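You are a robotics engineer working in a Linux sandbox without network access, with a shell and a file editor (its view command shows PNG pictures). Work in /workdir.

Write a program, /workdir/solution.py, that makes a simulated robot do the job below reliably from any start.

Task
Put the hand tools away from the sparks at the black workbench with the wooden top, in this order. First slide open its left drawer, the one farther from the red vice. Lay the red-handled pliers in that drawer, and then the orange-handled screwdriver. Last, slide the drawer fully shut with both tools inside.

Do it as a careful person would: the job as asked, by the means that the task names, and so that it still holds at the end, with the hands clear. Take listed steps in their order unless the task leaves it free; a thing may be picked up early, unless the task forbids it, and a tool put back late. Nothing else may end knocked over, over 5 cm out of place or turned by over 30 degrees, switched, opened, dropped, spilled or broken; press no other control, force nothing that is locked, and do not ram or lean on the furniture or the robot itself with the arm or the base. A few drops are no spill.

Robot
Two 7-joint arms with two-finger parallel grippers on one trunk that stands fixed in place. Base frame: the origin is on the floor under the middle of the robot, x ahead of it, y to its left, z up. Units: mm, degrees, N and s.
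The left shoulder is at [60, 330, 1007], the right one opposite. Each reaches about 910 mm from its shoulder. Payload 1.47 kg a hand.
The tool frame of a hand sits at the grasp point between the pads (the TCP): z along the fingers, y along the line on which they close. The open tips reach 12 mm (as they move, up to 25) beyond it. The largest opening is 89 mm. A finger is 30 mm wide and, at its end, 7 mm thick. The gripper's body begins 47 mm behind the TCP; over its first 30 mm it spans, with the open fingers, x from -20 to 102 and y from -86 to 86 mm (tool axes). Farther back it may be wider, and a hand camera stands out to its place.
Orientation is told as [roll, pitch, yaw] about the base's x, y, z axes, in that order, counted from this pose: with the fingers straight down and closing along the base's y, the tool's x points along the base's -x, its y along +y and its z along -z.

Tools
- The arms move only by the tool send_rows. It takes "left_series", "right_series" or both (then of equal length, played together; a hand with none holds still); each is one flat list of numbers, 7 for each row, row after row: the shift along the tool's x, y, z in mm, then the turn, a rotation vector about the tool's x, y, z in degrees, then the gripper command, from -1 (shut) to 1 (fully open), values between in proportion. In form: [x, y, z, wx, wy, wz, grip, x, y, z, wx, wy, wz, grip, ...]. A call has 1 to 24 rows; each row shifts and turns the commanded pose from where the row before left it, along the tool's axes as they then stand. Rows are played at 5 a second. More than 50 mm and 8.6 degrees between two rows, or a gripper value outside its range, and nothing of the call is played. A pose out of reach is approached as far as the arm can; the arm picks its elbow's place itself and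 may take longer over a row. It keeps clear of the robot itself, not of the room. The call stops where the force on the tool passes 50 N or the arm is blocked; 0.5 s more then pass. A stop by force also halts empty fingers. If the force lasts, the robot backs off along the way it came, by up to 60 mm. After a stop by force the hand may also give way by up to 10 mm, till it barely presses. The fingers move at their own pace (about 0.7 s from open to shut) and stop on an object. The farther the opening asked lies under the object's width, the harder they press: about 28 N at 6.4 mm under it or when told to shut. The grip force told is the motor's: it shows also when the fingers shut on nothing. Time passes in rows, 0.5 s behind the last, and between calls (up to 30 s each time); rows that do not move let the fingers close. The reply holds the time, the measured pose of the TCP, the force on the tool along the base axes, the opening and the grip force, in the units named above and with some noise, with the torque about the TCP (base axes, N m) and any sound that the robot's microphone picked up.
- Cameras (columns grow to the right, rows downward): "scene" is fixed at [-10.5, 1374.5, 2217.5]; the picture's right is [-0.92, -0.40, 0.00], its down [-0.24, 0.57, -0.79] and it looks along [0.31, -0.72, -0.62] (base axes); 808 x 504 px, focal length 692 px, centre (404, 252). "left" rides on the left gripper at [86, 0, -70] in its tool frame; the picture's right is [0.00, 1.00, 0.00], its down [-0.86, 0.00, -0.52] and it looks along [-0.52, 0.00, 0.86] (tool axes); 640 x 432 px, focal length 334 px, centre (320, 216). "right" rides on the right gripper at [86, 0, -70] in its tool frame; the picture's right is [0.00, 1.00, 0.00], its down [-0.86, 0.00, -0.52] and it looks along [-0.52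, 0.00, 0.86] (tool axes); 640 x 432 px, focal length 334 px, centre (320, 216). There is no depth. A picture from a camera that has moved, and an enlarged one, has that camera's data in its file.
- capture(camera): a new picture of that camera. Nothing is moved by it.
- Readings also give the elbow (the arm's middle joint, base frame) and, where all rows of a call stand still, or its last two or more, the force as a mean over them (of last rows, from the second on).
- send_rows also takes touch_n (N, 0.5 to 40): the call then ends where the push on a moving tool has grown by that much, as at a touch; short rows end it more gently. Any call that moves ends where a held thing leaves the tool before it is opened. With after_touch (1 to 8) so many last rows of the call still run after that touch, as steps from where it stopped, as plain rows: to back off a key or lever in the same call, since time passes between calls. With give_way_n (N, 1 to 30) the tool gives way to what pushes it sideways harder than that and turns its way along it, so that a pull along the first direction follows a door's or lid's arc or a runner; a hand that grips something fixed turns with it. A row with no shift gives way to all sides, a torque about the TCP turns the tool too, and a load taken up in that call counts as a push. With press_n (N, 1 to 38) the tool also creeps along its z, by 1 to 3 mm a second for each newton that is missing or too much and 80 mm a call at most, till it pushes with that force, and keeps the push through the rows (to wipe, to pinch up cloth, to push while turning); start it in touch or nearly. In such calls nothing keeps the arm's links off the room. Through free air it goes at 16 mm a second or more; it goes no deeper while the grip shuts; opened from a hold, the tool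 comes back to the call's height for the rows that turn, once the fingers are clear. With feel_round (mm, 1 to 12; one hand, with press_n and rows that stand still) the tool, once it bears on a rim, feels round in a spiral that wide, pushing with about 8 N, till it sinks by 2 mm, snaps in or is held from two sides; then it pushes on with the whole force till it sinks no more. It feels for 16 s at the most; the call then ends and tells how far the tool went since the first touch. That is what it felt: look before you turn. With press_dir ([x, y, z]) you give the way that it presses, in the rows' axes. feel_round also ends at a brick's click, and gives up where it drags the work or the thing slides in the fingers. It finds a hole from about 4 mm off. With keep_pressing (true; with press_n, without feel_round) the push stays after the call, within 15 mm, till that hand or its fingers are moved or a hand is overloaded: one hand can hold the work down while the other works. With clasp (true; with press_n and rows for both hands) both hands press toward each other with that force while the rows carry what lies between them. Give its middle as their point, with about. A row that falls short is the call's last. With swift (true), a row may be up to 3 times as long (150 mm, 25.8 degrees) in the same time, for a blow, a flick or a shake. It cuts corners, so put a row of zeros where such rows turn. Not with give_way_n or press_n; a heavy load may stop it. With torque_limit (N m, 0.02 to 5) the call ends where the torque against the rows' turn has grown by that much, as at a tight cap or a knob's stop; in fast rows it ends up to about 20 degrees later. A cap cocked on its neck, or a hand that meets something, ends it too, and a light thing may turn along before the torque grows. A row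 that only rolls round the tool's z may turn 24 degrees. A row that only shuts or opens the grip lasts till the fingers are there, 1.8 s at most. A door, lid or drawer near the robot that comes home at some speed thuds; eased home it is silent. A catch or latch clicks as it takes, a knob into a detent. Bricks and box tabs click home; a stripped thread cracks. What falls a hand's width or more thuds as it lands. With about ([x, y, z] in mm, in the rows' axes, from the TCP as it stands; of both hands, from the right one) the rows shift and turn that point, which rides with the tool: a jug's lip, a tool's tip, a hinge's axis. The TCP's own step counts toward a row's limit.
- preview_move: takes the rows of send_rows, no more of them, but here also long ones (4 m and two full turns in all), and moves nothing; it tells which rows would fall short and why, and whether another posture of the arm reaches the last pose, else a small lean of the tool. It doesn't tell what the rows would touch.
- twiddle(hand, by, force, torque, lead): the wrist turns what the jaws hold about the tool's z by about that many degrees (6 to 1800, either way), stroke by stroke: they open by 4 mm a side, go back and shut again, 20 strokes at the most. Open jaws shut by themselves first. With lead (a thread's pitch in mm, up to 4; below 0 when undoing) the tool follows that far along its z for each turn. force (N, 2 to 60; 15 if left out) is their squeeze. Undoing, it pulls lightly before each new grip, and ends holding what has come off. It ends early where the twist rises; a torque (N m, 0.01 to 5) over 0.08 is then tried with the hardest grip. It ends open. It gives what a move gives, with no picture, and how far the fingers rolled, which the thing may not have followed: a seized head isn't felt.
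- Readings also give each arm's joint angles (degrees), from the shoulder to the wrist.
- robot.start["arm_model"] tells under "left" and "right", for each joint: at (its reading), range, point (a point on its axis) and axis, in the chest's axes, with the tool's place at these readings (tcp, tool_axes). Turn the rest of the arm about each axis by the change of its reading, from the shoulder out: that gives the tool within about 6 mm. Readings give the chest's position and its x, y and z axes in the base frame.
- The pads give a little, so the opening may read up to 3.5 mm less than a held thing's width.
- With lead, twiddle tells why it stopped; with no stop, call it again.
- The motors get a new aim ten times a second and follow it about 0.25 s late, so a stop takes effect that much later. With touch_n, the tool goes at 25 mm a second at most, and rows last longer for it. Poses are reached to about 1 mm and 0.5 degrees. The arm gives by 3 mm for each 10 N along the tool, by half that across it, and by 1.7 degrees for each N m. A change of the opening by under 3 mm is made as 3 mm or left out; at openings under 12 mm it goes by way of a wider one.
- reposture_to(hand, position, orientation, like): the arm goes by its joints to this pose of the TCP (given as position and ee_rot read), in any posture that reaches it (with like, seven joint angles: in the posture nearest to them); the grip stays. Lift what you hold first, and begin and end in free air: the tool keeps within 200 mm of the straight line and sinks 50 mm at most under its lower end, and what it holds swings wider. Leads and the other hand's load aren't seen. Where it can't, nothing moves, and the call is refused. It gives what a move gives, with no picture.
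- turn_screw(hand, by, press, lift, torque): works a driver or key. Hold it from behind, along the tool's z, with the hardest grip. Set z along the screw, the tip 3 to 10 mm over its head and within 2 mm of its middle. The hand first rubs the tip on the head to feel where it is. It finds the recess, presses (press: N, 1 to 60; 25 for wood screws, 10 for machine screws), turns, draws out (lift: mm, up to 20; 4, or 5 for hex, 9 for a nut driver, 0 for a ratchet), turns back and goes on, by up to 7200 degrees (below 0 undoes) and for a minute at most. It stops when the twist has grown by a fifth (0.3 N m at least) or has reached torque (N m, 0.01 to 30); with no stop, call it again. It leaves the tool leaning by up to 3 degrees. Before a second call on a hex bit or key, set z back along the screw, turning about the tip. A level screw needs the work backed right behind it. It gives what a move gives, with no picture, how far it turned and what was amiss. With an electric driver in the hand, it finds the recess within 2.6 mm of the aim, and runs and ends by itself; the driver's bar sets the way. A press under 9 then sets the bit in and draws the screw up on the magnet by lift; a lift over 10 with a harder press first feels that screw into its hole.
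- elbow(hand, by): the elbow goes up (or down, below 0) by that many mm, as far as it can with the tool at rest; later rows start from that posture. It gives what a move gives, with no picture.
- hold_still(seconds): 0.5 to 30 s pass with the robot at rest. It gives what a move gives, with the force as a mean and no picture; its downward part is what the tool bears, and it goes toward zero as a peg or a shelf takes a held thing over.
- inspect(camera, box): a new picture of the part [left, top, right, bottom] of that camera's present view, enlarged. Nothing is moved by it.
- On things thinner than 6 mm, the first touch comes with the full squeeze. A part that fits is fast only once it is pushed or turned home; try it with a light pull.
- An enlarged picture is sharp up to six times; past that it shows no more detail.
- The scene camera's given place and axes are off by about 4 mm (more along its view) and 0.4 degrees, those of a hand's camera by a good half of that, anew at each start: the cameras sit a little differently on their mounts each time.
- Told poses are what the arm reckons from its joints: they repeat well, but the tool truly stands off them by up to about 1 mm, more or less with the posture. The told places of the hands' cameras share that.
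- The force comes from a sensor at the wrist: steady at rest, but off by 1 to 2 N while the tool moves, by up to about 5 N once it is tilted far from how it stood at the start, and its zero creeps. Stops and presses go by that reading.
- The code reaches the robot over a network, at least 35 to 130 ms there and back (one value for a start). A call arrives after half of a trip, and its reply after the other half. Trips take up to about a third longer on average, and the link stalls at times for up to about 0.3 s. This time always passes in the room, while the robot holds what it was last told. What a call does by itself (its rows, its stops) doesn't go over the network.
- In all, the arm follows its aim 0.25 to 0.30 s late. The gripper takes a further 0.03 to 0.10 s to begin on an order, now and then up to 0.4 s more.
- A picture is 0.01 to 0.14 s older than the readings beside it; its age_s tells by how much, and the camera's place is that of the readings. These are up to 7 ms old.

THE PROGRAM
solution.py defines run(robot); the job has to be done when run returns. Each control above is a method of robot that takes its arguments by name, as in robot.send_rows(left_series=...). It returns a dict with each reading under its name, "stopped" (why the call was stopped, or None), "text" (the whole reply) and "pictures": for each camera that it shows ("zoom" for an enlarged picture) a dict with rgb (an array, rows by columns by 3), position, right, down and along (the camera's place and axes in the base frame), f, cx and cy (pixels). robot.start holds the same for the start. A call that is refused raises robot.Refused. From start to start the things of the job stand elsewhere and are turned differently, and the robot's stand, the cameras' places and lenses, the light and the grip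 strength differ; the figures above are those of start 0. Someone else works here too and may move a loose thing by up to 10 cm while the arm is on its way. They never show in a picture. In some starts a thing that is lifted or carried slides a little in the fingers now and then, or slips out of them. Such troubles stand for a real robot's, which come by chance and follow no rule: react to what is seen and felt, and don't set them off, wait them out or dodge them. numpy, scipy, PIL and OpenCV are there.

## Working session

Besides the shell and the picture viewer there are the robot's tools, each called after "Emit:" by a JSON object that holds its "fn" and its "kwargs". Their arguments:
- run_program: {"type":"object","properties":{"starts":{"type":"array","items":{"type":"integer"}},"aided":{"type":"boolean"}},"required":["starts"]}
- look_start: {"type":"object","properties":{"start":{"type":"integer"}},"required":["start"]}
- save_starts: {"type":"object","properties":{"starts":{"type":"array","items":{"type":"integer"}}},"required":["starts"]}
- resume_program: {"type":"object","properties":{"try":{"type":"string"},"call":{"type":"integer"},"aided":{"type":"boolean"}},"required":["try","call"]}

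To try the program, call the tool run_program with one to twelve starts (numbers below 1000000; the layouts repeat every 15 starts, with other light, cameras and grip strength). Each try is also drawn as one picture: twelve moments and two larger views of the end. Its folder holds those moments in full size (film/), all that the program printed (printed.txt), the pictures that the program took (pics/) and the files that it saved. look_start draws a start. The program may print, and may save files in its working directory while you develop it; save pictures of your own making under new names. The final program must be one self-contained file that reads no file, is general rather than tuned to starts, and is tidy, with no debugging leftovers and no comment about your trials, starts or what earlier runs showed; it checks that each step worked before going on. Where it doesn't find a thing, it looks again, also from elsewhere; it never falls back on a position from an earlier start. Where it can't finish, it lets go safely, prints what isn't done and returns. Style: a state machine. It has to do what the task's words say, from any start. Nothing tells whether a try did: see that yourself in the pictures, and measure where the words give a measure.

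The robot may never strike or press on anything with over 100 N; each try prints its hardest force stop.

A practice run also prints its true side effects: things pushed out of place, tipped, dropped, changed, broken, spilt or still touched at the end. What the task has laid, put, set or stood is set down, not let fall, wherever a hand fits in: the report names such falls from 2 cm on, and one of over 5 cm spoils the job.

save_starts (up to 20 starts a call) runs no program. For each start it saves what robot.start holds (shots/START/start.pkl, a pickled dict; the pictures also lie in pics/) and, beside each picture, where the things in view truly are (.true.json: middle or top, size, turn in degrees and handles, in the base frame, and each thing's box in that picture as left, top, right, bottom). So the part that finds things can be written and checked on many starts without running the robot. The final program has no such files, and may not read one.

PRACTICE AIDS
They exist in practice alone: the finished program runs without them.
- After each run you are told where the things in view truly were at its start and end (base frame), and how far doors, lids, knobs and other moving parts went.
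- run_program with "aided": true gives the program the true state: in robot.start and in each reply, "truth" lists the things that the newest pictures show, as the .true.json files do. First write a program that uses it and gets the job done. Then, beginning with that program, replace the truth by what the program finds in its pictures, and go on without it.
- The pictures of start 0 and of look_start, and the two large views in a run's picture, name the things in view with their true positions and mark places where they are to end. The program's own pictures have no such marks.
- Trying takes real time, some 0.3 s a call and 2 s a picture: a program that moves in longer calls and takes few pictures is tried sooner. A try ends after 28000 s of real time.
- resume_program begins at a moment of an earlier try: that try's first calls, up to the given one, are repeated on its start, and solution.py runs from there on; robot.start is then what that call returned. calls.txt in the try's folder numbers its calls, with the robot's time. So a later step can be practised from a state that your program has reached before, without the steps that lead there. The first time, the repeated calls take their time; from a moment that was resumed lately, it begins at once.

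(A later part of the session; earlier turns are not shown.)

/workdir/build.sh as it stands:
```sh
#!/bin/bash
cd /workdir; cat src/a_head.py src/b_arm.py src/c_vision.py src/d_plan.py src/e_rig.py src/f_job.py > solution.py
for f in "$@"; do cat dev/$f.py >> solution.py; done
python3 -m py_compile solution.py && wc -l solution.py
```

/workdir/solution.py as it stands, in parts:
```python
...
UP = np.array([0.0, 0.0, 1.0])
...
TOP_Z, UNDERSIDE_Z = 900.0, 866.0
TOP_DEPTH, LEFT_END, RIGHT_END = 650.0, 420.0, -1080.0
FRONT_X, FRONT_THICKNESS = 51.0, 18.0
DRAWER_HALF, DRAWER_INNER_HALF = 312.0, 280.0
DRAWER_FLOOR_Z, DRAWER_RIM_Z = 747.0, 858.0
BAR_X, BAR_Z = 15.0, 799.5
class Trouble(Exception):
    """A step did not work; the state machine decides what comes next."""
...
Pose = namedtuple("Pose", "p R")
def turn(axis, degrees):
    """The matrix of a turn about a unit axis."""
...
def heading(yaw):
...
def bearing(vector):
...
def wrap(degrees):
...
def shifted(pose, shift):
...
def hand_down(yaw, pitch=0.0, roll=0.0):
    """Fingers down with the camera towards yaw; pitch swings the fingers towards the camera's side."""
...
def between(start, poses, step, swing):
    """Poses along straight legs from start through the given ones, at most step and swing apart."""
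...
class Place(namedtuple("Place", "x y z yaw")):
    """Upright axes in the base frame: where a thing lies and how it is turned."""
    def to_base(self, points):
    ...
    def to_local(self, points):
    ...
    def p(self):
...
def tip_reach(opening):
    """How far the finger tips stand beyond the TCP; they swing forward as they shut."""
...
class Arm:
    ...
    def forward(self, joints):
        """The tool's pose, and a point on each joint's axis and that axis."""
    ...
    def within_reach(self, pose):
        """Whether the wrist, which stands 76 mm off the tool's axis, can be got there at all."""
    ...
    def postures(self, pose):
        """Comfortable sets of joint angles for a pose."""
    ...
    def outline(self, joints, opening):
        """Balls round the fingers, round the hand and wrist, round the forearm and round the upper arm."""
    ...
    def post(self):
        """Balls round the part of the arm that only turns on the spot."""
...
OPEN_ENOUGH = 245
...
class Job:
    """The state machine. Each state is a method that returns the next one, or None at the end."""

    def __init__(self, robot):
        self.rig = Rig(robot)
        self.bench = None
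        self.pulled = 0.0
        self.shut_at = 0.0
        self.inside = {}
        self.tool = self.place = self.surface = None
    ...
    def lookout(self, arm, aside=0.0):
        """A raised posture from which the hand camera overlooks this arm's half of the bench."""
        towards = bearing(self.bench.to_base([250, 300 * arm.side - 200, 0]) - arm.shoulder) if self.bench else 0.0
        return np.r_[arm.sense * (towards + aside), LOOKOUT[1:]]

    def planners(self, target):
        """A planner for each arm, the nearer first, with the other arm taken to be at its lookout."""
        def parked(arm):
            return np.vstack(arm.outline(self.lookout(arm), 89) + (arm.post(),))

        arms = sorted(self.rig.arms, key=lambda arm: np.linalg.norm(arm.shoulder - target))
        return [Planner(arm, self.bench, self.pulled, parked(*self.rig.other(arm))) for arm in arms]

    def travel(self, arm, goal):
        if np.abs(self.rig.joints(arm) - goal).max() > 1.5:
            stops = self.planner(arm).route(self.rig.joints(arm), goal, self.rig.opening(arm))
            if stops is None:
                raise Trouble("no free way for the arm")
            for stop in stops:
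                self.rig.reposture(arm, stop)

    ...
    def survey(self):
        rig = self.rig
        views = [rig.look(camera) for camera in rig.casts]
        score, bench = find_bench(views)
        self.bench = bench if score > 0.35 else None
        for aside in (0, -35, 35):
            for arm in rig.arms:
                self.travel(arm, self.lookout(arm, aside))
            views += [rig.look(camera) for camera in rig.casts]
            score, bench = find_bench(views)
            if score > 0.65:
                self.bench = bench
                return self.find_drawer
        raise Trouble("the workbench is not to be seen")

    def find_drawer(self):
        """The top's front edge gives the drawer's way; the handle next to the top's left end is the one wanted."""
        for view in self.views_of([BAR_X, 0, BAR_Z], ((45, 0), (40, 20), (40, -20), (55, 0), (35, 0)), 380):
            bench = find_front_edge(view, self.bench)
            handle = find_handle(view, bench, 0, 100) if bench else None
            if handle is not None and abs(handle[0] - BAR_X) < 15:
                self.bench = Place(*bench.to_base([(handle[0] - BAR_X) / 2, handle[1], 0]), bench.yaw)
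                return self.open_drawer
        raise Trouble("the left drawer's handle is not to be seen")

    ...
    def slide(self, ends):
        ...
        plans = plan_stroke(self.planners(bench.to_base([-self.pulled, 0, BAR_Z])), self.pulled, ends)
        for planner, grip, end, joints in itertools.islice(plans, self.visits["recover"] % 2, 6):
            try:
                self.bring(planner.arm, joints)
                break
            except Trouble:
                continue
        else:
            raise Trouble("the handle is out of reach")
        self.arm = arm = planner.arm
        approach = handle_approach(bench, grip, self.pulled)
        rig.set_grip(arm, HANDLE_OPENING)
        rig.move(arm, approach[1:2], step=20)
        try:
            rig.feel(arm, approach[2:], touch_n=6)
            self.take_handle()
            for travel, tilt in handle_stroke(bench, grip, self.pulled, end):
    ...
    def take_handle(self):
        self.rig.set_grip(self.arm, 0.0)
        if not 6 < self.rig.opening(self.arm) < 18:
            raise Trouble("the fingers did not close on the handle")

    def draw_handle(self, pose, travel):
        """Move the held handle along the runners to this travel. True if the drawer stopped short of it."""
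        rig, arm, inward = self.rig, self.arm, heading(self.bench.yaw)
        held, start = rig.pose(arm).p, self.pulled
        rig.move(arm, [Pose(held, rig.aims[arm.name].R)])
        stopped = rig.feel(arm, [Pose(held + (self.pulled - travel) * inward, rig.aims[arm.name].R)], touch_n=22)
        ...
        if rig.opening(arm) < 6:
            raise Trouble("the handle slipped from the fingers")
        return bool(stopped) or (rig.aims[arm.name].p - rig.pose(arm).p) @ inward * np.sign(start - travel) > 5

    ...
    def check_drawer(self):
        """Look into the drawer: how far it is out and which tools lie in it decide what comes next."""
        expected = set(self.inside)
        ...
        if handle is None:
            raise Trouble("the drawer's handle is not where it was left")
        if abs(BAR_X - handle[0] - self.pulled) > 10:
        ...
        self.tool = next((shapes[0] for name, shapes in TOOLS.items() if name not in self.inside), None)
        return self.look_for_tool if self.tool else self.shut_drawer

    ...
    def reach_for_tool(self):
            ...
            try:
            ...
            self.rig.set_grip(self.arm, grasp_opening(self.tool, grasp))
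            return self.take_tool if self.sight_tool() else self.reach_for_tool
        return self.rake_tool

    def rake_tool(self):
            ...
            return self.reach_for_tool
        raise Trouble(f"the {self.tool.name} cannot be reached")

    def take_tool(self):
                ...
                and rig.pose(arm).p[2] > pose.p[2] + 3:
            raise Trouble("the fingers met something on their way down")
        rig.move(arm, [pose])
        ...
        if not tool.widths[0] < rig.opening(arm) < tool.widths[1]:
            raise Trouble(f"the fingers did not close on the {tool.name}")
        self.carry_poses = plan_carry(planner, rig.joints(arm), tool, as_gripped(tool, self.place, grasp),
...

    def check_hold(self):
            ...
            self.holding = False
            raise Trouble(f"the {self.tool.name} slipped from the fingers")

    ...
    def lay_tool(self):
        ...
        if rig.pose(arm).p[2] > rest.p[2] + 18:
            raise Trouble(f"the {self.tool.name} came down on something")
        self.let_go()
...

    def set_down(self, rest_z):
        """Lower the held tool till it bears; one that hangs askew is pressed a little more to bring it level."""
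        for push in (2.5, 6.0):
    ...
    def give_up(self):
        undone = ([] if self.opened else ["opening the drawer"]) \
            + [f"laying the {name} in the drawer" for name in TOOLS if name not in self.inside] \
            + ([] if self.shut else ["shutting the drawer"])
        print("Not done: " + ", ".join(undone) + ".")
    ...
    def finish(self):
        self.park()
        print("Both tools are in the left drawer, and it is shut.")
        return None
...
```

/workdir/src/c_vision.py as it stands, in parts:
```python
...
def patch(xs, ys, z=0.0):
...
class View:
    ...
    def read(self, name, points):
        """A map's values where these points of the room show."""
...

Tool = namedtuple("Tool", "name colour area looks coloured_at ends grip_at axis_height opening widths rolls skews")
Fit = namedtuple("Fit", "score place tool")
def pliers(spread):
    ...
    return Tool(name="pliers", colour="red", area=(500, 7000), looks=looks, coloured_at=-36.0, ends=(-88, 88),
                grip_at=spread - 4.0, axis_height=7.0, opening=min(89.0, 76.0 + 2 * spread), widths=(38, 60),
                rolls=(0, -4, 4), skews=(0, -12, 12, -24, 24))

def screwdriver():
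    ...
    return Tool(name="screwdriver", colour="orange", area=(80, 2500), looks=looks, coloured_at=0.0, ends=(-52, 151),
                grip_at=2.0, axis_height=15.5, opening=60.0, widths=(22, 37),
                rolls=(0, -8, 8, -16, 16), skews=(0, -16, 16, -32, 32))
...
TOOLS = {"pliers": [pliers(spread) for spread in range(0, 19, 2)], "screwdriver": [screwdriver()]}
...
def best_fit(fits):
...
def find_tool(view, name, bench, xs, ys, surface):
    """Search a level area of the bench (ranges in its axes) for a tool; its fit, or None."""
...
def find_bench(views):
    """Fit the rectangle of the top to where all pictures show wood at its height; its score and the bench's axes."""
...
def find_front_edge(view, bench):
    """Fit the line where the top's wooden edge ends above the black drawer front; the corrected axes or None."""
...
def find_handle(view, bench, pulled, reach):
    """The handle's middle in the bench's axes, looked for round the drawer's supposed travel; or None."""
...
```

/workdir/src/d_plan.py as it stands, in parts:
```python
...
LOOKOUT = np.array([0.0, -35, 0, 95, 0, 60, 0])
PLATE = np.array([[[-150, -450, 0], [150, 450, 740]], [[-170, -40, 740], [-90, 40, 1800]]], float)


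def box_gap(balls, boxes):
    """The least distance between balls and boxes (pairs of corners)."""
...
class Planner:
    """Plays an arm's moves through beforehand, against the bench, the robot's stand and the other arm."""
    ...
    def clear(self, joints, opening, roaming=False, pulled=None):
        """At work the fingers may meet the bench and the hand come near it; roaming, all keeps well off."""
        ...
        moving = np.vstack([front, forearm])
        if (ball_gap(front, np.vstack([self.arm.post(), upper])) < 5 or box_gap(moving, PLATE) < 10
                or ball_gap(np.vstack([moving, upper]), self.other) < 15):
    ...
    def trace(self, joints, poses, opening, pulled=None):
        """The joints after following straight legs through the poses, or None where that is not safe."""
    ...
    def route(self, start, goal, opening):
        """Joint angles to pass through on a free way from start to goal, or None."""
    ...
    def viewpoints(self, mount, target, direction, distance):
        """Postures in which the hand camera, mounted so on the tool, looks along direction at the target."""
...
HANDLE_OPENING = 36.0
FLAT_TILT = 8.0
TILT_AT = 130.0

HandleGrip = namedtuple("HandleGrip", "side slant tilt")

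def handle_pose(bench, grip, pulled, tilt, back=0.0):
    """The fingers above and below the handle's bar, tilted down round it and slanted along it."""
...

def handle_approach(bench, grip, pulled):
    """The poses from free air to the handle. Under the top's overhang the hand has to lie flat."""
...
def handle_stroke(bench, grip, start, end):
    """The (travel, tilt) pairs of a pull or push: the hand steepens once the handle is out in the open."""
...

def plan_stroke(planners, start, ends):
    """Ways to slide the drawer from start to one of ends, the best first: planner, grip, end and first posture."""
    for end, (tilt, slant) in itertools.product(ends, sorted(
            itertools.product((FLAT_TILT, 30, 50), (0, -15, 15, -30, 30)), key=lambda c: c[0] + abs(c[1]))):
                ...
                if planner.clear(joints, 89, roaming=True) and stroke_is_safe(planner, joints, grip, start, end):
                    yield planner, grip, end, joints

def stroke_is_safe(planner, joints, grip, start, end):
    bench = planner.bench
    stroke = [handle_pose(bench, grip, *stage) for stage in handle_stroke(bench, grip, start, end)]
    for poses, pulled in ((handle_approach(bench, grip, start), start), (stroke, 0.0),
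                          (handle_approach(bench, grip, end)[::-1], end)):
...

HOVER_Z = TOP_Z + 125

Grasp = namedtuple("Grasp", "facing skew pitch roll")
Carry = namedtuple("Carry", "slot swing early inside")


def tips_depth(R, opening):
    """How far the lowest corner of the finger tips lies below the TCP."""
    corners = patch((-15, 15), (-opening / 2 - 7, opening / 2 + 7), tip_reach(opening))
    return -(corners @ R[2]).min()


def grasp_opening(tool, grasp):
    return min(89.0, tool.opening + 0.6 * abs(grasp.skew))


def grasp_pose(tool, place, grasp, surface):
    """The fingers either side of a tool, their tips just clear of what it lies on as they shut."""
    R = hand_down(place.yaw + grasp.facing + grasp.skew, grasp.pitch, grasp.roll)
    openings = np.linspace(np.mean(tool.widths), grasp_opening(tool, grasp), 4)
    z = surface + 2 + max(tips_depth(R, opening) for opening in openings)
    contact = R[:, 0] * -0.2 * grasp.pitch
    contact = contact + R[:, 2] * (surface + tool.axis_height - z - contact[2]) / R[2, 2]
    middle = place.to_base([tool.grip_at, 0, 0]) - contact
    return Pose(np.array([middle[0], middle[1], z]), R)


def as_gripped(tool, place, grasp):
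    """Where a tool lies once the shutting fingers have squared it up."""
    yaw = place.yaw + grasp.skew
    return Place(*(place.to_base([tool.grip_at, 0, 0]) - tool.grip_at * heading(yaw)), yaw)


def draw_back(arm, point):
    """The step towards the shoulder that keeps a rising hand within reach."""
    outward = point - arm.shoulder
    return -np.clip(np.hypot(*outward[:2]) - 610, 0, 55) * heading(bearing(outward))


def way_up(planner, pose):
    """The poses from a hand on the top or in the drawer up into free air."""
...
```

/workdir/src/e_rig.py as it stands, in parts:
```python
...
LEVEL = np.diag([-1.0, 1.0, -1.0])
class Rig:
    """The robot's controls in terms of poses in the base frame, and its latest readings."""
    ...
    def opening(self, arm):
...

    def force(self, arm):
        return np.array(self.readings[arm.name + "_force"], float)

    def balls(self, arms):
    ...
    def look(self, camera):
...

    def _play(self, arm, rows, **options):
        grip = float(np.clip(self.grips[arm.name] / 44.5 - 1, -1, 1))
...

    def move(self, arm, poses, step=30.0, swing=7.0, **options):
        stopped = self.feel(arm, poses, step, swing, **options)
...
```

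```bash
cd /workdir && cp -r src src_v1 && python3 - <<'E'
s=open('src/d_plan.py').read()
s=s.replace('''PLATE = np.array([[[-150, -450, 0], [150, 450, 740]], [[-170, -40, 740], [-90, 40, 1800]]], float)
''','''# The robot's base plate, mast and head, as pairs of corners.
STAND = np.array([[[-160, -460, 0], [160, 460, 740]], [[-150, -45, 740], [-60, 45, 1420]],
                  [[-150, -110, 1420], [20, 110, 1640]]], float)
''').replace("box_gap(moving, PLATE)","box_gap(moving, STAND)")
a=s.index('def plan_stroke');b=s.index('    for end, (tilt, slant) in')
s=s[:a]+'''def free_pulls(bench):
    """The travels, the longest first, that leave room for a hand in the drawer and keep it off the robot's stand."""
    def gap(pulled):
        face = bench.to_base(patch((FRONT_X - pulled,), np.linspace(-DRAWER_HALF, DRAWER_HALF, 30), 735))
        return box_gap(np.c_[face, np.zeros(len(face))], STAND)

    return [pulled for pulled in range(300, OPEN_ENOUGH, -10) if gap(pulled) > 8] or [OPEN_ENOUGH + 5]


def plan_stroke(planners, start, ends):
    """Ways to slide the drawer from start to one of ends, the best first: planner, first posture, grip and end."""
'''+s[b:]
s=s.replace("yield planner, grip, end, joints","yield planner, joints, grip, end")
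s=s.replace("TILT_AT = 130.0\n","TILT_AT = 130.0\nOPEN_ENOUGH = 245\n")
a=s.index('HOVER_Z = ')
s=s[:a]+'''HOVER_Z = TOP_Z + 125
CARRY_HEIGHT = 85.0

Grasp = namedtuple("Grasp", "facing skew pitch roll")
Carry = namedtuple("Carry", "slot swing early inside")


def tips_depth(R, opening):
    """How far the lowest corner of the finger tips lies below the TCP."""
    corners = patch((-15, 15), (-opening / 2 - 7, opening / 2 + 7), tip_reach(opening))
    return -(corners @ R[2]).min()


def grasp_opening(tool, grasp):
    return min(89.0, tool.opening + 0.6 * abs(grasp.skew))


def grasp_pose(tool, place, grasp):
    """The fingers either side of a tool, their tips just clear of the top as they shut."""
    R = hand_down(place.yaw + grasp.facing + grasp.skew, grasp.pitch, grasp.roll)
    openings = np.linspace(tool.width, grasp_opening(tool, grasp), 4)
    z = TOP_Z + 0.5 + max(tips_depth(R, opening) for opening in openings)
    contact = R[:, 0] * -0.2 * grasp.pitch
    contact = contact + R[:, 2] * (TOP_Z + tool.axis_height - z - contact[2]) / R[2, 2]
    middle = place.to_base([tool.grip_at, 0, 0]) - contact
    return Pose(np.array([middle[0], middle[1], z]), R)


def as_gripped(tool, place, grasp):
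    """Where a tool lies once the shutting fingers have squared it up."""
    yaw = place.yaw + grasp.skew
    return Place(*(place.to_base([tool.grip_at, 0, 0]) - tool.grip_at * heading(yaw)), yaw)


def draw_back(arm, point):
    """The step towards the shoulder that keeps a rising hand within reach."""
    outward = point - arm.shoulder
    return -np.clip(np.hypot(*outward[:2]) - 610, 0, 55) * heading(bearing(outward))


def way_up(arm, pose):
    """The poses from a hand on the top or in the drawer up into free air."""
    back = draw_back(arm, pose.p)
    if pose.p[2] > TOP_Z:
        return [shifted(pose, max(0.0, HOVER_Z - pose.p[2]) * UP + back)]
    return [shifted(pose, (TOP_Z + 30 - pose.p[2]) * UP), shifted(pose, (HOVER_Z - pose.p[2]) * UP + back)]


def grasp_approach(arm, tool, place, grasp):
    """Three poses: in free air, with the finger tips just above the tool, and at the grasp."""
    pose = grasp_pose(tool, place, grasp)
    near = shifted(pose, (2 * tool.axis_height + 12) / pose.R[2, 2] * pose.R[:, 2])
    return way_up(arm, near) + [near, pose]


def carry_path(planner, tool, place, carry, held):
    """The poses from a grasp, over the top and then over the drawer only, down to the drawer's floor."""
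    bench = planner.bench
    anchor = place.to_base([tool.grip_at, 0, 0]) * [1, 1, 0] + TOP_Z * UP
    start = bench.to_local(anchor)
    lifted = bench.to_local(anchor + CARRY_HEIGHT * UP + draw_back(planner.arm, anchor))
    lifted[0] = max(lifted[0], min(start[0], carry.inside))
    edge = np.array([carry.inside, np.clip(lifted[1], -170, 170), lifted[2]])
    if abs(lifted[1]) < 170:
        edge[0] = min(edge[0], lifted[0])
    slot = np.array([(FRONT_X + FRONT_THICKNESS - planner.pulled) / 2, carry.slot, lifted[2]])
    slot -= heading(place.yaw + carry.swing - bench.yaw) * (np.mean(tool.ends) - tool.grip_at)

    def pose_at(point, swing):
        R = turn(UP, swing)
        return Pose(bench.to_base(point) + R @ (held.p - anchor), R @ held.R)

    part_way = carry.early * carry.swing
    poses = [pose_at(start + 10 * UP, 0), pose_at(lifted, 0)]
    for first, second, swings in ((lifted, edge, (0, part_way)), (edge, slot, (part_way, carry.swing))):
        poses += [pose_at(first + part * (second - first), np.interp(part, (0, 1), swings))
                  for part in (0.25, 0.5, 0.75, 1)]
    return poses + [pose_at([slot[0], slot[1], DRAWER_FLOOR_Z], carry.swing)]


def plan_carry(planner, joints, tool, place, slots):
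    """The poses of a carry that the arm can make from the grasp that it has at these joints, or None."""
    arm = planner.arm
    held = arm.forward(joints)[0]
    square = [wrap(planner.bench.yaw + side - place.yaw) for side in (90, -90)]
    swings = sorted((abs(swing + lap) + 5 * abs(askew), swing + lap + askew)
                    for swing in square for lap in (-360, 0, 360) for askew in (0, -20, 20)
                    if abs(joints[6] - arm.sense * (swing + lap)) < 230 and abs(swing + lap) < 270)
    for (_, swing), slot in itertools.product(swings, slots):
        end = carry_path(planner, tool, place, Carry(slot, swing, 0, 0), held)[-1]
        if not any(planner.clear(posture, tool.release) for posture in arm.postures(end)):
            continue
        for early, inside in ((0.5, 80), (0, 80), (0.5, 30), (0, 30), (1, 30)):
            poses = carry_path(planner, tool, place, Carry(slot, swing, early, inside), held)
            if planner.trace(joints, poses + way_up(arm, poses[-1]), tool.release) is not None:
                return poses
    return None


def plan_pick(planners, tool, place, slots):
    """Ways to take a tool to the drawer, the squarest grasp first: planner, first posture and grasp."""
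    styles = sorted(itertools.product(tool.skews, range(0, 49, 8), tool.rolls),
                    key=lambda style: abs(style[0]) + style[1] + 2.5 * abs(style[2]))
    for style, planner, facing in itertools.product(styles, planners, (0, 180)):
        grasp = Grasp(facing, *style)
        poses = grasp_approach(planner.arm, tool, place, grasp)
        if not all(planner.arm.within_reach(pose) for pose in poses):
            continue
        for first in planner.arm.postures(poses[0]):
            joints = planner.trace(first, poses, grasp_opening(tool, grasp))
            if (joints is not None and planner.clear(first, 89, roaming=True)
                    and plan_carry(planner, joints, tool, as_gripped(tool, place, grasp), slots)):
                yield planner, first, grasp


def plan_rake(planners, tool, place):
    """Ways to draw a tool that lies too far off nearer with shut fingers: planner, first posture and poses."""
    middle = place.to_base([tool.grip_at, 0, 0]) * [1, 1, 0] + (TOP_Z + 3) * UP
    for pitch, planner in itertools.product(range(16, 65, 8), planners):
        outward = heading(bearing(middle - planner.arm.shoulder))
        across = heading(place.yaw + 90)
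        across *= np.sign(across @ outward)
        stroke = min(60.0, planner.bench.to_local(middle)[0] - 55)
        R = hand_down(bearing(outward), pitch)
        gap = 10 + 2 * tool.axis_height * np.tan(np.radians(pitch))
        behind = Pose(middle + (tool.opening / 2 - 12 + gap) * across - R @ [-15, 0, tip_reach(0)], R)
        end = shifted(behind, -(gap + stroke) * across)
        above = shifted(behind, (2 * tool.axis_height + 8) * UP)
        poses = way_up(planner.arm, above) + [above, behind, end, shifted(end, 8 * across + 20 * UP)]
        for first in planner.arm.postures(poses[0]):
            if stroke > 10 and planner.trace(first, poses + way_up(planner.arm, poses[-1]), 0.0) is not None:
                yield planner, first, poses
'''
open('src/d_plan.py','w').write(s)

s=open('src/c_vision.py').read()
s=s.replace('''Tool = namedtuple("Tool", "name colour area looks coloured_at ends grip_at axis_height opening widths rolls skews")''','''Tool = namedtuple("Tool", "name colour area looks coloured_at ends grip_at axis_height width opening release rolls skews")''')
s=s.replace("axis_height=7.0, opening=min(89.0, 76.0 + 2 * spread), widths=(38, 60),\n                rolls","axis_height=7.0, width=51.0, opening=min(89.0, 76.0 + 2 * spread),\n                release=68.0, rolls")
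s=s.replace("axis_height=15.5, opening=60.0, widths=(22, 37),","axis_height=15.5, width=32.0, opening=60.0, release=52.0,")
open('src/c_vision.py','w').write(s)

s=open('src/e_rig.py').read()
a=s.index('    def _play');b=s.index('    def move(')
s=s[:a]+'''    def _command(self, control, **arguments):
        try:
            reply = control(**arguments)
        except self.robot.Refused as refusal:
            raise Trouble(f"the robot refused the move ({refusal})") from None
        self.readings.update(reply)
        return reply["stopped"] or ("out of reach" in reply["text"] and "the pose is out of reach")

    def _play(self, arm, rows, **options):
        grip = float(np.clip(self.grips[arm.name] / 44.5 - 1, -1, 1))
        series = [float(value) for row in rows for value in (*row, grip)]
        stopped = self._command(self.robot.send_rows, **{arm.name + "_series": series}, **options)
        if stopped:
            self.aims[arm.name] = self.pose(arm)
        return stopped

    def set_grip(self, arm, opening):
        self.grips[arm.name] = opening
        self._play(arm, [np.zeros(6)])

    def feel(self, arm, poses, step=5.0, swing=4.0, **options):
        """Follow straight legs through the poses; why the arm stopped on the way, if it did."""
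        path = between(self.aims[arm.name], poses, step, swing)
        for first in range(0, len(path), 24):
            rows = []
            for pose in path[first:first + 24]:
                aim = self.aims[arm.name]
                rows.append([*((pose.p - aim.p) @ aim.R),
                             *Rotation.from_matrix(aim.R.T @ pose.R).as_rotvec(degrees=True)])
                self.aims[arm.name] = pose
            stopped = self._play(arm, rows, **options)
            if stopped:
                return stopped
        return None

    def move(self, arm, poses, step=30.0, swing=7.0, **options):
        """As feel, where nothing is expected to be in the way."""
        stopped = self.feel(arm, poses, step, swing, **options)
        if stopped or self.lag(arm) > 12:
            self.aims[arm.name] = self.pose(arm)
            raise Trouble(stopped or "the hand fell short of its aim")

    def reposture(self, arm, goal):
        """Go straight in the joints, in stretches short enough for the tool not to swing wide."""
        start = self.joints(arm)
        count = int(np.ceil((np.abs(goal - start) / [50, 35, 50, 45, 70, 60, 150]).max()))
        for joints in np.linspace(start, goal, count + 1)[1:]:
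            pose = arm.forward(joints)[0]
            orientation = Rotation.from_matrix(pose.R @ LEVEL).as_euler("xyz", degrees=True)
            stopped = self._command(self.robot.reposture_to, hand=arm.name, position=pose.p.tolist(),
                                    orientation=orientation.tolist(), like=joints.tolist())
            self.aims[arm.name] = pose
            if stopped or self.lag(arm) > 12:
                self.aims[arm.name] = self.pose(arm)
                raise Trouble(stopped or "the arm did not arrive")
'''
s=s.replace('''    def force(self, arm):
        return np.array(self.readings[arm.name + "_force"], float)
''','''    def lag(self, arm):
        return np.linalg.norm(self.pose(arm).p - self.aims[arm.name].p)
''')
open('src/e_rig.py','w').write(s)
E
cat > src/f_job.py <<'E'


# ---------------------------------------------------------------- the job

SLOTS = (-125.0, 125.0)
MOST_STATES, MOST_TROUBLES = 200, 15

# Ways to look at a point: (lean from straight down towards the bench, turn to the bench's left).
FROM_THE_FRONT = ((45, 0), (40, 20), (40, -20), (55, 0), (35, 0))
FROM_ABOVE = ((10, 0), (18, 40), (18, -40), (0, 0), (45, 0), (45, 40), (45, -40))


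class Job:
    """The state machine. Each state is a method that returns the next one, or None at the end."""

    def __init__(self, robot):
        self.rig = Rig(robot)
        self.arm = None            # the arm at work
        self.bench = None          # the bench's axes
        self.located = False       # whether they have been fixed from close by
        self.pulled = 0.0          # how far the drawer is out
        self.handle_grip = None    # set while the hand is at the handle
        self.tool = self.place = self.grasp = None
        self.carry = None          # the way to the drawer, set while a tool is held
        self.lifted = set()        # names of the tools that have left the top
        self.inside = {}           # places of the tools seen in the drawer, by name
        self.opened = self.home = self.shut = False
        self.troubles = Counter()

    def run(self):
        state = self.survey
        for _ in range(MOST_STATES):
            try:
                state = state()
            except Trouble as trouble:
                print(f"{state.__name__}: {trouble}")
                self.troubles[state.__name__] += 1
                state = self.recover if sum(self.troubles.values()) < MOST_TROUBLES else None
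            if state is None:
                break
        self.finish()

    # ---- getting about

    def planner(self, arm):
        return Planner(arm, self.bench, self.pulled, self.rig.balls(self.rig.other(arm)))

    def lookout(self, arm, aside=0.0):
        """A raised posture from which the hand camera overlooks this arm's half of the bench."""
        towards = bearing(self.bench.to_base([250, 300 * arm.side - 200, 0]) - arm.shoulder) if self.bench else 0.0
        return np.r_[arm.sense * (towards + aside), LOOKOUT[1:]]

    def planners(self, target):
        """A planner for each arm, the nearer first, with the other arm taken to be at its lookout."""
        def parked(arm):
            return np.vstack(arm.outline(self.lookout(arm), 89) + (arm.post(),))

        arms = sorted(self.rig.arms, key=lambda arm: np.linalg.norm(arm.shoulder - target))
        return [Planner(arm, self.bench, self.pulled, parked(*self.rig.other(arm))) for arm in arms]

    def travel(self, arm, goal):
        if np.abs(self.rig.joints(arm) - goal).max() > 1.5:
            stops = self.planner(arm).route(self.rig.joints(arm), goal, self.rig.opening(arm))
            if stops is None:
                raise Trouble("no free way for the arm")
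            for stop in stops:
                self.rig.reposture(arm, stop)

    def park(self):
        for arm in sorted(self.rig.arms, key=lambda arm: arm is not self.arm):
            self.travel(arm, self.lookout(arm))

    def begin(self, plans):
        """Take an arm to the first posture of the first plan that it can get to; that plan, or None."""
        for plan in itertools.islice(plans, 6):
            arm, joints = plan[0].arm, plan[1]
            other, = self.rig.other(arm)
            try:
                if np.abs(self.rig.joints(other) - self.lookout(other)).max() > 10:
                    self.travel(other, self.lookout(other))
                self.travel(arm, joints)
            except Trouble:
                continue
            self.arm = arm
            return plan
        return None

    def views_of(self, point, angles, distance):
        """Hand camera pictures of a point in the bench's axes, from one angle after the other."""
        def effort(plan):
            arm, joints = plan[0].arm, plan[1]
            return np.abs(joints - self.rig.joints(arm)).sum() + 150 * (arm is not self.arm)

        target = self.bench.to_base(point)
        for lean, slant in angles:
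            direction = turn(UP, self.bench.yaw + slant) @ turn((0, 1, 0), -lean) @ -UP
            plans = [(planner, joints) for planner in self.planners(target)
                     for joints in planner.viewpoints(self.rig.mounts[planner.arm.name], target, direction, distance)]
            if self.begin(sorted(plans, key=effort)):
                self.rig.set_grip(self.arm, 89.0)
                yield self.rig.look(self.arm.name)

    # ---- finding the bench and its drawer

    def survey(self):
        rig = self.rig
        views = [rig.look(camera) for camera in rig.casts]
        score, bench = find_bench(views)
        self.bench = bench if score > 0.35 else None
        for aside in (0, -35, 35):
            for arm in rig.arms:
                self.travel(arm, self.lookout(arm, aside))
            views += [rig.look(camera) for camera in rig.casts]
            score, bench = find_bench(views)
            if score > 0.65:
                self.bench = bench
                return self.find_drawer
        raise Trouble("the workbench is not to be seen")

    def find_drawer(self):
        """The top's front edge gives the drawer's way; the handle next to the top's left end is the one wanted."""
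        for view in self.views_of([BAR_X, 0, BAR_Z], FROM_THE_FRONT, 380):
            bench = find_front_edge(view, self.bench)
            handle = find_handle(view, bench, 0, 100) if bench else None
            if handle is not None and abs(handle[0] - BAR_X) < 15:
                self.bench = Place(*bench.to_base([(handle[0] - BAR_X) / 2, handle[1], 0]), bench.yaw)
                self.located = True
                return self.open_drawer
        raise Trouble("the left drawer's handle is not to be seen")

    # ---- sliding the drawer

    def open_drawer(self):
        end = self.take_handle(free_pulls(self.bench))
        if self.pulled < 25:
            self.slide(25, step=3, force=36)    # out of its catch
        self.stroke(end)
        self.leave_handle()
        return self.check_open

    def check_open(self):
        """Look into the drawer: how far it is out and which tools lie in it decide what comes next."""
        handle = None
        for view in self.views_of([(FRONT_X - self.pulled) / 2, 0, DRAWER_FLOOR_Z], FROM_ABOVE, 440):
            if handle is None:
                handle = find_handle(view, self.bench, self.pulled, 40)
            for name in self.lifted - set(self.inside):
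                fit = find_tool(view, name, self.bench, (FRONT_X - self.pulled, 250),
                                (-DRAWER_INNER_HALF, DRAWER_INNER_HALF), DRAWER_FLOOR_Z)
                if fit:
                    self.inside[name] = fit.place
                elif self.on_top(view, name):
                    self.lifted.remove(name)
            if handle is not None and self.lifted <= set(self.inside):
                break
        if handle is None:
            raise Trouble("the drawer's handle is not where it was left")
        if abs(BAR_X - handle[0] - self.pulled) > 12:
            self.pulled = BAR_X - handle[0]
        if len(self.inside) == len(TOOLS):
            return self.shut_drawer
        if self.pulled < OPEN_ENOUGH:
            return self.open_drawer
        self.opened = True
        return self.look_for_tool

    def shut_drawer(self):
        self.take_handle([0])
        if self.pulled > 20:
            self.stroke(20)
        self.home = self.slide(-20, step=2, force=20) and self.pulled < 7
        self.leave_handle()
        return self.check_shut

    def check_shut(self):
        """The drawer counts as shut if it was felt to come home and its handle is seen back under the top."""
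        for view in self.views_of([BAR_X - self.pulled, 0, BAR_Z], FROM_THE_FRONT, 380):
            handle = find_handle(view, find_front_edge(view, self.bench) or self.bench, self.pulled, 50)
            if handle is None:
                continue
            self.pulled = max(0.0, BAR_X - handle[0])
            if len(self.inside) < len(TOOLS):
                return self.open_drawer
            self.shut = self.home and self.pulled < 10
            return None if self.shut else self.shut_drawer
        raise Trouble("the drawer's handle is not to be seen")

    def take_handle(self, ends):
        """Grip the handle in a way that serves for sliding the drawer to one of ends; that end."""
        plans = plan_stroke(self.planners(self.bench.to_base([-self.pulled, 0, BAR_Z])), self.pulled, ends)
        failures = self.troubles["open_drawer"] + self.troubles["shut_drawer"]
        plan = self.begin(itertools.islice(plans, failures % 3, None))
        if plan is None:
            raise Trouble("the handle is out of reach")
        _, _, self.handle_grip, end = plan
        _, before, at = handle_approach(self.bench, self.handle_grip, self.pulled)
        self.rig.set_grip(self.arm, HANDLE_OPENING)
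        self.rig.move(self.arm, [before], step=20)
        self.rig.feel(self.arm, [at], touch_n=6)
        self.close_on_handle()
        return end

    def close_on_handle(self):
        """Shut the fingers on the bar and let the hand rest where the bar has drawn it."""
        rig, arm = self.rig, self.arm
        rig.set_grip(arm, 0.0)
        if not 6 < rig.opening(arm) < 18:
            raise Trouble("the fingers did not close on the handle")
        rig.move(arm, [Pose(rig.pose(arm).p, rig.aims[arm.name].R)])

    def slide(self, travel, step, force):
        """Move the held handle along the runners to this travel. True if it met this force on the way."""
        rig, arm, inward = self.rig, self.arm, heading(self.bench.yaw)
        held = rig.pose(arm).p
        goal = Pose(held + (self.pulled - travel) * inward, rig.aims[arm.name].R)
        stopped = rig.feel(arm, [goal], step=step, touch_n=force)
        self.pulled -= (rig.pose(arm).p - held) @ inward
        if rig.opening(arm) < 6:
            raise Trouble("the handle slipped from the fingers")
        return bool(stopped) or rig.lag(arm) > 12

    def stroke(self, end):
        """Slide the drawer over the free part of its way, tilting the hand round the bar where that is planned."""
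        tilt = handle_tilt(self.handle_grip, self.pulled)
        if tilt != handle_tilt(self.handle_grip, end):
            self.stroke_to(TILT_AT)
            self.rig.set_grip(self.arm, 22.0)
            pose = handle_pose(self.bench, self.handle_grip, self.pulled, handle_tilt(self.handle_grip, end))
            self.rig.move(self.arm, [pose], swing=5)
            self.close_on_handle()
        self.stroke_to(end)

    def stroke_to(self, travel):
        if self.slide(travel, step=5, force=18):
            raise Trouble(f"the drawer sticks {self.pulled:.0f} mm out")

    def leave_handle(self):
        rig, arm = self.rig, self.arm
        above = handle_approach(self.bench, self.handle_grip, self.pulled)[0]
        rig.set_grip(arm, HANDLE_OPENING)
        here = rig.pose(arm)
        room = np.clip(self.bench.to_local(here.p)[0] - BAR_X + self.pulled + 50, 0, 50)
        rig.move(arm, [shifted(here, -room * here.R[:, 2])], step=12)
        self.handle_grip = None
        rig.move(arm, [above], step=20)

    # ---- putting a tool away

    def on_top(self, view, name):
        return find_tool(view, name, self.bench, (-40, TOP_DEPTH), (RIGHT_END, LEFT_END + 20), TOP_Z)

    def look_for_tool(self):
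        """Find the first tool that is not in the drawer yet: from the lookouts, else along the bench."""
        name = next(name for name in TOOLS if name not in self.inside)
        self.park()
        fit = best_fit(self.on_top(self.rig.look(camera), name) for camera in self.rig.casts)
        for y in (-150, 150, -450, -750):
            fit = fit or best_fit(self.on_top(view, name) for view in self.views_of([200, y, TOP_Z], [(25, 0)], 420))
        if fit is None:
            raise Trouble(f"the {name} cannot be seen")
        _, self.place, self.tool = fit
        self.lifted.discard(name)
        return self.reach_for_tool

    def free_slots(self):
        """Where across the drawer the tool may be laid, the best place first."""
        def across(place):
            return self.bench.to_local(place.p)[1]

        if self.inside:
            return [max(SLOTS, key=lambda slot: min(abs(slot - across(place)) for place in self.inside.values()))]
        return sorted(SLOTS, key=lambda slot: abs(slot - across(self.place)))

    def sight_tool(self):
        """Find the tool anew with the working hand's camera: whether it lies as it was thought to, None if unseen."""
        x, y, _ = self.bench.to_local(self.place.p)
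        fit = find_tool(self.rig.look(self.arm.name), self.tool.name, self.bench,
                        (max(-40, x - 220), x + 220), (y - 220, y + 220), TOP_Z)
        if fit is None:
            return None
        same = (np.linalg.norm(fit.place.p - self.place.p) < 20 and abs(wrap(fit.place.yaw - self.place.yaw)) < 10
                and abs(fit.tool.grip_at - self.tool.grip_at) < 5)
        _, self.place, self.tool = fit
        return bool(same)

    def reach_for_tool(self):
        plans = plan_pick(self.planners(self.place.p), self.tool, self.place, self.free_slots())
        plan = self.begin(itertools.islice(plans, self.troubles["take_tool"] % 3, None))
        if plan is None:
            return self.rake_tool
        self.grasp = plan[2]
        self.rig.set_grip(self.arm, grasp_opening(self.tool, self.grasp))
        return self.check_tool

    def check_tool(self):
        return {True: self.take_tool, False: self.reach_for_tool, None: self.look_for_tool}[self.sight_tool()]

    def rake_tool(self):
        plan = self.begin(plan_rake(self.planners(self.place.p), self.tool, self.place))
        if plan is None:
            raise Trouble(f"the {self.tool.name} cannot be reached")
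        self.rig.set_grip(self.arm, 89.0)
        if self.sight_tool():
            _, above, *stroke = plan[2]
            self.rig.set_grip(self.arm, 0.0)
            self.rig.move(self.arm, [above], step=20)
            self.rig.move(self.arm, stroke, step=5, touch_n=10)
            self.rise()
        return self.look_for_tool

    def take_tool(self):
        """Come down to just above the tool, look a last time, and close the fingers on it."""
        rig, arm, grasp, planner = self.rig, self.arm, self.grasp, self.planner(self.arm)
        _, near, pose = grasp_approach(arm, self.tool, self.place, grasp)
        if planner.trace(rig.joints(arm), [near, pose], grasp_opening(self.tool, grasp)) is None:
            return self.reach_for_tool
        rig.move(arm, [near], step=5, touch_n=5)
        if not self.sight_tool():
            self.rise()
            return self.check_tool
        tool = self.tool
        _, near, pose = grasp_approach(arm, tool, self.place, grasp)
        rig.move(arm, [near], step=5, touch_n=5)
        if rig.feel(arm, [pose], step=3, touch_n=3) and rig.pose(arm).p[2] > pose.p[2] + 3:
            raise Trouble("the fingers met something on their way down")
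        rig.set_grip(arm, 0.0)
        if not -12 < rig.opening(arm) - tool.width < 6:
            raise Trouble(f"the fingers did not close on the {tool.name}")
        self.carry = plan_carry(planner, rig.joints(arm), tool, as_gripped(tool, self.place, grasp), self.free_slots())
        if self.carry is None:
            raise Trouble(f"there is no way to the drawer with the {tool.name} held so")
        self.lifted.add(tool.name)
        return self.carry_tool

    def carry_tool(self):
        for poses, step in ((self.carry[:2], 12), (self.carry[2:-1], 22)):
            stopped = self.rig.feel(self.arm, poses, step=step, swing=7)
            self.check_hold()
            if stopped:
                raise Trouble(stopped)
        return self.lay_tool

    def lay_tool(self):
        rig, arm, rest = self.rig, self.arm, self.carry[-1]
        rig.feel(arm, [shifted(rest, 25 * UP)], step=5, touch_n=5)
        self.check_hold()
        self.set_down(rest.p[2])
        if rig.pose(arm).p[2] > rest.p[2] + 18:
            raise Trouble(f"the {self.tool.name} came down on something")
        self.let_go()
        return self.check_open

    def check_hold(self):
        if self.rig.opening(self.arm) < self.tool.width - 20 or "left the tool" in self.rig.readings["text"]:
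            self.carry = None
            raise Trouble(f"the {self.tool.name} slipped from the fingers")

    def set_down(self, rest_z):
        """Lower the held tool till it bears; one that hangs askew is pressed a little more to bring it level."""
        for push in (2.5, 6.0):
            here = self.rig.aims[self.arm.name]
            if here.p[2] > rest_z + 4:
                self.rig.feel(self.arm, [shifted(here, (rest_z - 3 - here.p[2]) * UP)], step=3, touch_n=push)
                self.check_hold()

    def put_back(self):
        """Take the held tool back along its way and set it down where it lay."""
        here = self.rig.pose(self.arm).p
        passed = np.argmin([np.linalg.norm(pose.p - here) for pose in self.carry[:-1]])
        self.rig.feel(self.arm, self.carry[passed::-1], step=12, swing=7)
        self.check_hold()
        self.set_down(self.carry[0].p[2] - 10)

    def let_go(self):
        self.rig.set_grip(self.arm, max(self.tool.release, self.rig.grips[self.arm.name]))
        self.carry = None
        self.rise()

    def rise(self):
        rig, arm = self.rig, self.arm
        here = rig.aims[arm.name]
        rig.move(arm, [shifted(here, -15 * here.R[:, 2])], step=8)
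        rig.move(arm, way_up(arm, rig.aims[arm.name]), step=25)

    # ---- getting out of trouble, and the end

    def free_hand(self):
        """Put down or let go of whatever is held and get the hand into free air."""
        if self.handle_grip:
            self.leave_handle()
        elif self.carry:
            self.put_back()
            self.let_go()
        elif self.tool and self.rig.pose(self.arm).p[2] < HOVER_Z - 10 and self.rig.pose(self.arm).R[2, 2] < -0.4:
            self.let_go()

    def recover(self):
        self.free_hand()
        if not self.located:
            return self.survey
        return self.check_open if self.pulled > 100 else self.check_shut

    def finish(self):
        try:
            self.free_hand()
            self.park()
        except Trouble as trouble:
            print(f"The arms could not be parked: {trouble}")
        undone = ["opening the drawer"] * (not self.opened) \
            + [f"laying the {name} in the drawer" for name in TOOLS if name not in self.inside] \
            + ["shutting the drawer"] * (not self.shut)
        print(f"Not done: {', '.join(undone)}." if undone else "Both tools are in the left drawer, and it is shut.")


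def run(robot):
    Job(robot).run()
E
python3 - <<'E'
s=open('/workdir/src/d_plan.py').read()
a=s.index('def handle_approach');b=s.index('def free_pulls')
s=s[:a]+'''def handle_tilt(grip, pulled):
    """Under the top's overhang the hand has to lie flat; out in the open it may steepen."""
    return grip.tilt if pulled > TILT_AT else FLAT_TILT


def handle_approach(bench, grip, pulled):
    """Three poses: in free air, before the handle and at it."""
    tilt = handle_tilt(grip, pulled)
    above = handle_pose(bench, grip, pulled, max(tilt, 40), back=50)
    room = np.clip(110 - pulled, 0, 70)
    return [shifted(above, (TOP_Z + 80 - above.p[2]) * UP - room * heading(bench.yaw)),
            handle_pose(bench, grip, pulled, tilt, back=50), handle_pose(bench, grip, pulled, tilt)]


'''+s[b:]
s=s.replace("""    stroke = [handle_pose(bench, grip, *stage) for stage in handle_stroke(bench, grip, start, end)]
""","""    first, last = handle_tilt(grip, start), handle_tilt(grip, end)
    stages = [(TILT_AT, first), (TILT_AT, last)] * (first != last) + [(end, last)]
    stroke = [handle_pose(bench, grip, *stage) for stage in stages]
""")
open('/workdir/src/d_plan.py','w').write(s)
E
cat > dev/trace.py <<'E'


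# ---- development tracing
np.set_printoptions(precision=1,suppress=True,linewidth=200)
import functools, builtins
_LOG=open('trace.txt','w')
def _log(*a): builtins.print(*a,file=_LOG,flush=True)
def print(*a): builtins.print(*[str(x)[:150] for x in a]); _log('!!',*a)
def _wrap(cls,name,fmt):
    f=getattr(cls,name)
    @functools.wraps(f)
    def g(*a,**k):
        r=f(*a,**k); s=fmt(r,*a,**k)
        if s: _log(s)
        return r
    setattr(cls,name,g)
def _st(name):
    f=getattr(Job,name)
    @functools.wraps(f)
    def g(self):
        _log(f"== {name} t={self.rig.readings['time_s']} pulled={self.pulled:.1f} arm={self.arm and self.arm.name}"+(f" {self.grasp}" if name=='take_tool' else '')+(f" {self.handle_grip}" if name=='leave_handle' else '')+(f" bench={np.array(self.bench)}" if name in('find_drawer','open_drawer') else ''))
        return f(self)
    setattr(Job,name,g)
for _n in 'survey find_drawer open_drawer leave_handle check_open shut_drawer check_shut look_for_tool reach_for_tool check_tool rake_tool take_tool carry_tool lay_tool recover put_back'.split():
    if hasattr(Job,_n): _st(_n)
def _extra(s): return [l for l in s.readings['text'].split('\n') if not l.startswith(('left_','right_','chest','time_s','left joints','right joints','stopped in','stops so'))]
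def _pl(r,s,arm,rows,**k):
    return f"   rows {arm.name[0]} n={len(rows)} {k.get('touch_n','')} p={s.pose(arm).p} err={s.pose(arm).p-s.aims[arm.name].p} F={np.array(s.readings[arm.name+'_force'])} w={s.opening(arm)} g={s.readings[arm.name+'_grip_force']} q={s.joints(arm).round().astype(int)} {(r or '')[:70]} {_extra(s) or ''}"
_wrap(Rig,'_play',_pl)
_wrap(Rig,'reposture',lambda r,s,arm,goal:f"   post {arm.name[0]} p={s.pose(arm).p} q={s.joints(arm).round().astype(int)} dq={np.abs(s.joints(arm)-goal).max():.1f} {[l for l in _extra(s) if 'lean' in l or 'heard' in l] or ''}")
def _fn(name,fmt):
    f=globals()[name]
    def g(*a,**k):
        r=f(*a,**k); _log('   '+name,fmt(r,*a)); return r
    globals()[name]=g
_fn('find_tool',lambda r,v,t,*a:f"{t} z{a[-1]:.0f} "+(f"{r[0]:.2f} {np.array(r[1])} g={r[2].grip_at}" if r else '-'))
_fn('find_bench',lambda r,*a:f"{r[0]:.2f} {np.array(r[1])}")
_fn('find_front_edge',lambda r,*a:f"{np.array(r)}")
_fn('find_handle',lambda r,*a:f"{r}")
E
./build.sh trace; python3 -m pyflakes solution.py 2>&1 | head
```

```text
1296 solution.py
python3.13: No module named pyflakes
```

Emit:
{"fn": "run_program", "kwargs": {"starts": [4,7,11,14,3,12]}}

```text
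start 4: the program ran to its end; ended at 232 s after 111 calls; force stops 0; side effects: none; picture: runs/008_start4/film.png
truly, at the start (base frame, mm): left workbench drawer middle [645.0, 129.0, 778.0], slid to 0.0 (shut 0.0, open 415.0); pliers middle [547.0, -133.0, 908.0], turned 172.0 degrees; cross screwdriver middle [755.0, 69.0, 915.0], turned 149.0 degrees; tape measure middle [700.0, -181.0, 933.0], turned 0.0 degrees
truly, at the end (base frame, mm): left workbench drawer middle [645.0, 129.0, 778.0], slid to -0.0 (shut 0.0, open 415.0); pliers middle [644.0, 4.0, 755.0], turned 90.0 degrees; cross screwdriver middle [634.0, 252.0, 762.0], turned 92.0 degrees
truly, parts that move: left workbench drawer slides from 0 (shut) to 415 (open) mm: 0 at the start, 0 to 299.4 on the way, -0 at the end
Both tools are in the left drawer, and it is shut.

start 7: the program ran to its end; ended at 301 s after 152 calls; force stops 0; side effects: none; picture: runs/008_start7/film.png
truly, at the start (base frame, mm): left workbench drawer middle [645.0, 129.0, 778.0], slid to 0.0 (shut 0.0, open 415.0); pliers middle [873.0, -133.0, 908.0], turned -135.0 degrees; cross screwdriver middle [628.0, 21.0, 915.0], turned 166.0 degrees
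truly, at the end (base frame, mm): left workbench drawer middle [645.0, 129.0, 778.0], slid to -0.0 (shut 0.0, open 415.0); pliers middle [640.0, 11.0, 755.0], turned -89.0 degrees; cross screwdriver middle [631.0, 255.0, 762.0], turned 88.0 degrees
truly, parts that move: left workbench drawer slides from 0 (shut) to 415 (open) mm: 0 at the start, 0 to 287.9 on the way, -0 at the end
carry_tool: the pliers slipped from the fingers
lay_tool: the pliers slipped from the fingers
Both tools are in the left drawer, and it is shut.

start 11: the program ran to its end; ended at 224 s after 111 calls; force stops 0; side effects: none; picture: runs/008_start11/film.png
truly, at the start (base frame, mm): left workbench drawer middle [645.0, 129.0, 778.0], slid to 0.0 (shut 0.0, open 415.0); pliers middle [812.0, -403.0, 908.0], turned 117.0 degrees; cross screwdriver middle [753.0, -121.0, 915.0], turned 64.0 degrees
truly, at the end (base frame, mm): left workbench drawer middle [645.0, 129.0, 778.0], slid to -0.0 (shut 0.0, open 415.0); pliers middle [634.0, 5.0, 755.0], turned 91.0 degrees; cross screwdriver middle [620.0, 249.0, 762.0], turned 93.0 degrees
truly, parts that move: left workbench drawer slides from 0 (shut) to 415 (open) mm: 0 at the start, 0 to 287.7 on the way, -0 at the end; right workbench drawer slides from 0 (shut) to 415 (open) mm: 0 at the start, 0 to 0 on the way, 0 at the end
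lay_tool: the screwdriver slipped from the fingers
Both tools are in the left drawer, and it is shut.

start 14: the program ran to its end; ended at 216 s after 101 calls; force stops 0; side effects: none; picture: runs/008_start14/film.png
truly, at the start (base frame, mm): left workbench drawer middle [845.0, 129.0, 778.0], slid to 0.0 (shut 0.0, open 415.0); pliers middle [775.0, -419.0, 908.0], turned 48.0 degrees; cross screwdriver middle [749.0, -218.0, 915.0], turned -119.0 degrees
truly, at the end (base frame, mm): left workbench drawer middle [845.0, 129.0, 778.0], slid to -0.0 (shut 0.0, open 415.0); pliers middle [841.0, 11.0, 755.0], turned 89.0 degrees; cross screwdriver middle [833.0, 254.0, 762.0], turned -110.0 degrees
truly, parts that move: left workbench drawer slides from 0 (shut) to 415 (open) mm: 0 at the start, 0 to 299.4 on the way, -0 at the end; vice jaw slides from 0 (shut) to 80 (open) mm: 0 at the start, 0 to 0 on the way, 0 at the end; right workbench drawer slides from 0 (shut) to 415 (open) mm: 0 at the start, 0 to 0 on the way, 0 at the end; vice screw bar turns from 0 (shut) to 200 (open) degrees: 0 at the start, 0 to 0 on the way, 0 at the end
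Both tools are in the left drawer, and it is shut.

start 3: the program ran to its end; ended at 214 s after 105 calls; force stops 0; side effects: none; picture: runs/008_start3/film.png
truly, at the start (base frame, mm): left workbench drawer middle [689.0, -436.0, 778.0], slid to 0.0 (shut 0.0, open 415.0); pliers middle [671.0, -671.0, 908.0], turned -123.0 degrees; cross screwdriver middle [713.0, -196.0, 915.0], turned -113.0 degrees
truly, at the end (base frame, mm): left workbench drawer middle [689.0, -436.0, 778.0], slid to -0.0 (shut 0.0, open 415.0); pliers middle [576.0, -491.0, 755.0], turned -133.0 degrees; cross screwdriver middle [756.0, -323.0, 762.0], turned -136.0 degrees
truly, parts that move: left workbench drawer slides from 0 (shut) to 415 (open) mm: 0 at the start, 0 to 270.2 on the way, -0 at the end
Both tools are in the left drawer, and it is shut.

start 12: the program ran to its end; ended at 197 s after 102 calls; force stops 0; side effects: none; picture: runs/008_start12/film.png
truly, at the start (base frame, mm): left workbench drawer middle [845.0, 179.0, 778.0], slid to 0.0 (shut 0.0, open 415.0); pliers middle [708.0, 56.0, 908.0], turned -68.0 degrees; cross screwdriver middle [769.0, 325.0, 915.0], turned 88.0 degrees
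truly, at the end (base frame, mm): left workbench drawer middle [845.0, 179.0, 778.0], slid to 0.0 (shut 0.0, open 415.0); pliers middle [822.0, 65.0, 755.0], turned -90.0 degrees; cross screwdriver middle [825.0, 306.0, 762.0], turned 90.0 degrees
truly, parts that move: left workbench drawer slides from 0 (shut) to 415 (open) mm: 0 at the start, 0 to 297 on the way, 0 at the end
lay_tool: the pliers slipped from the fingers
Both tools are in the left drawer, and it is shut.
```

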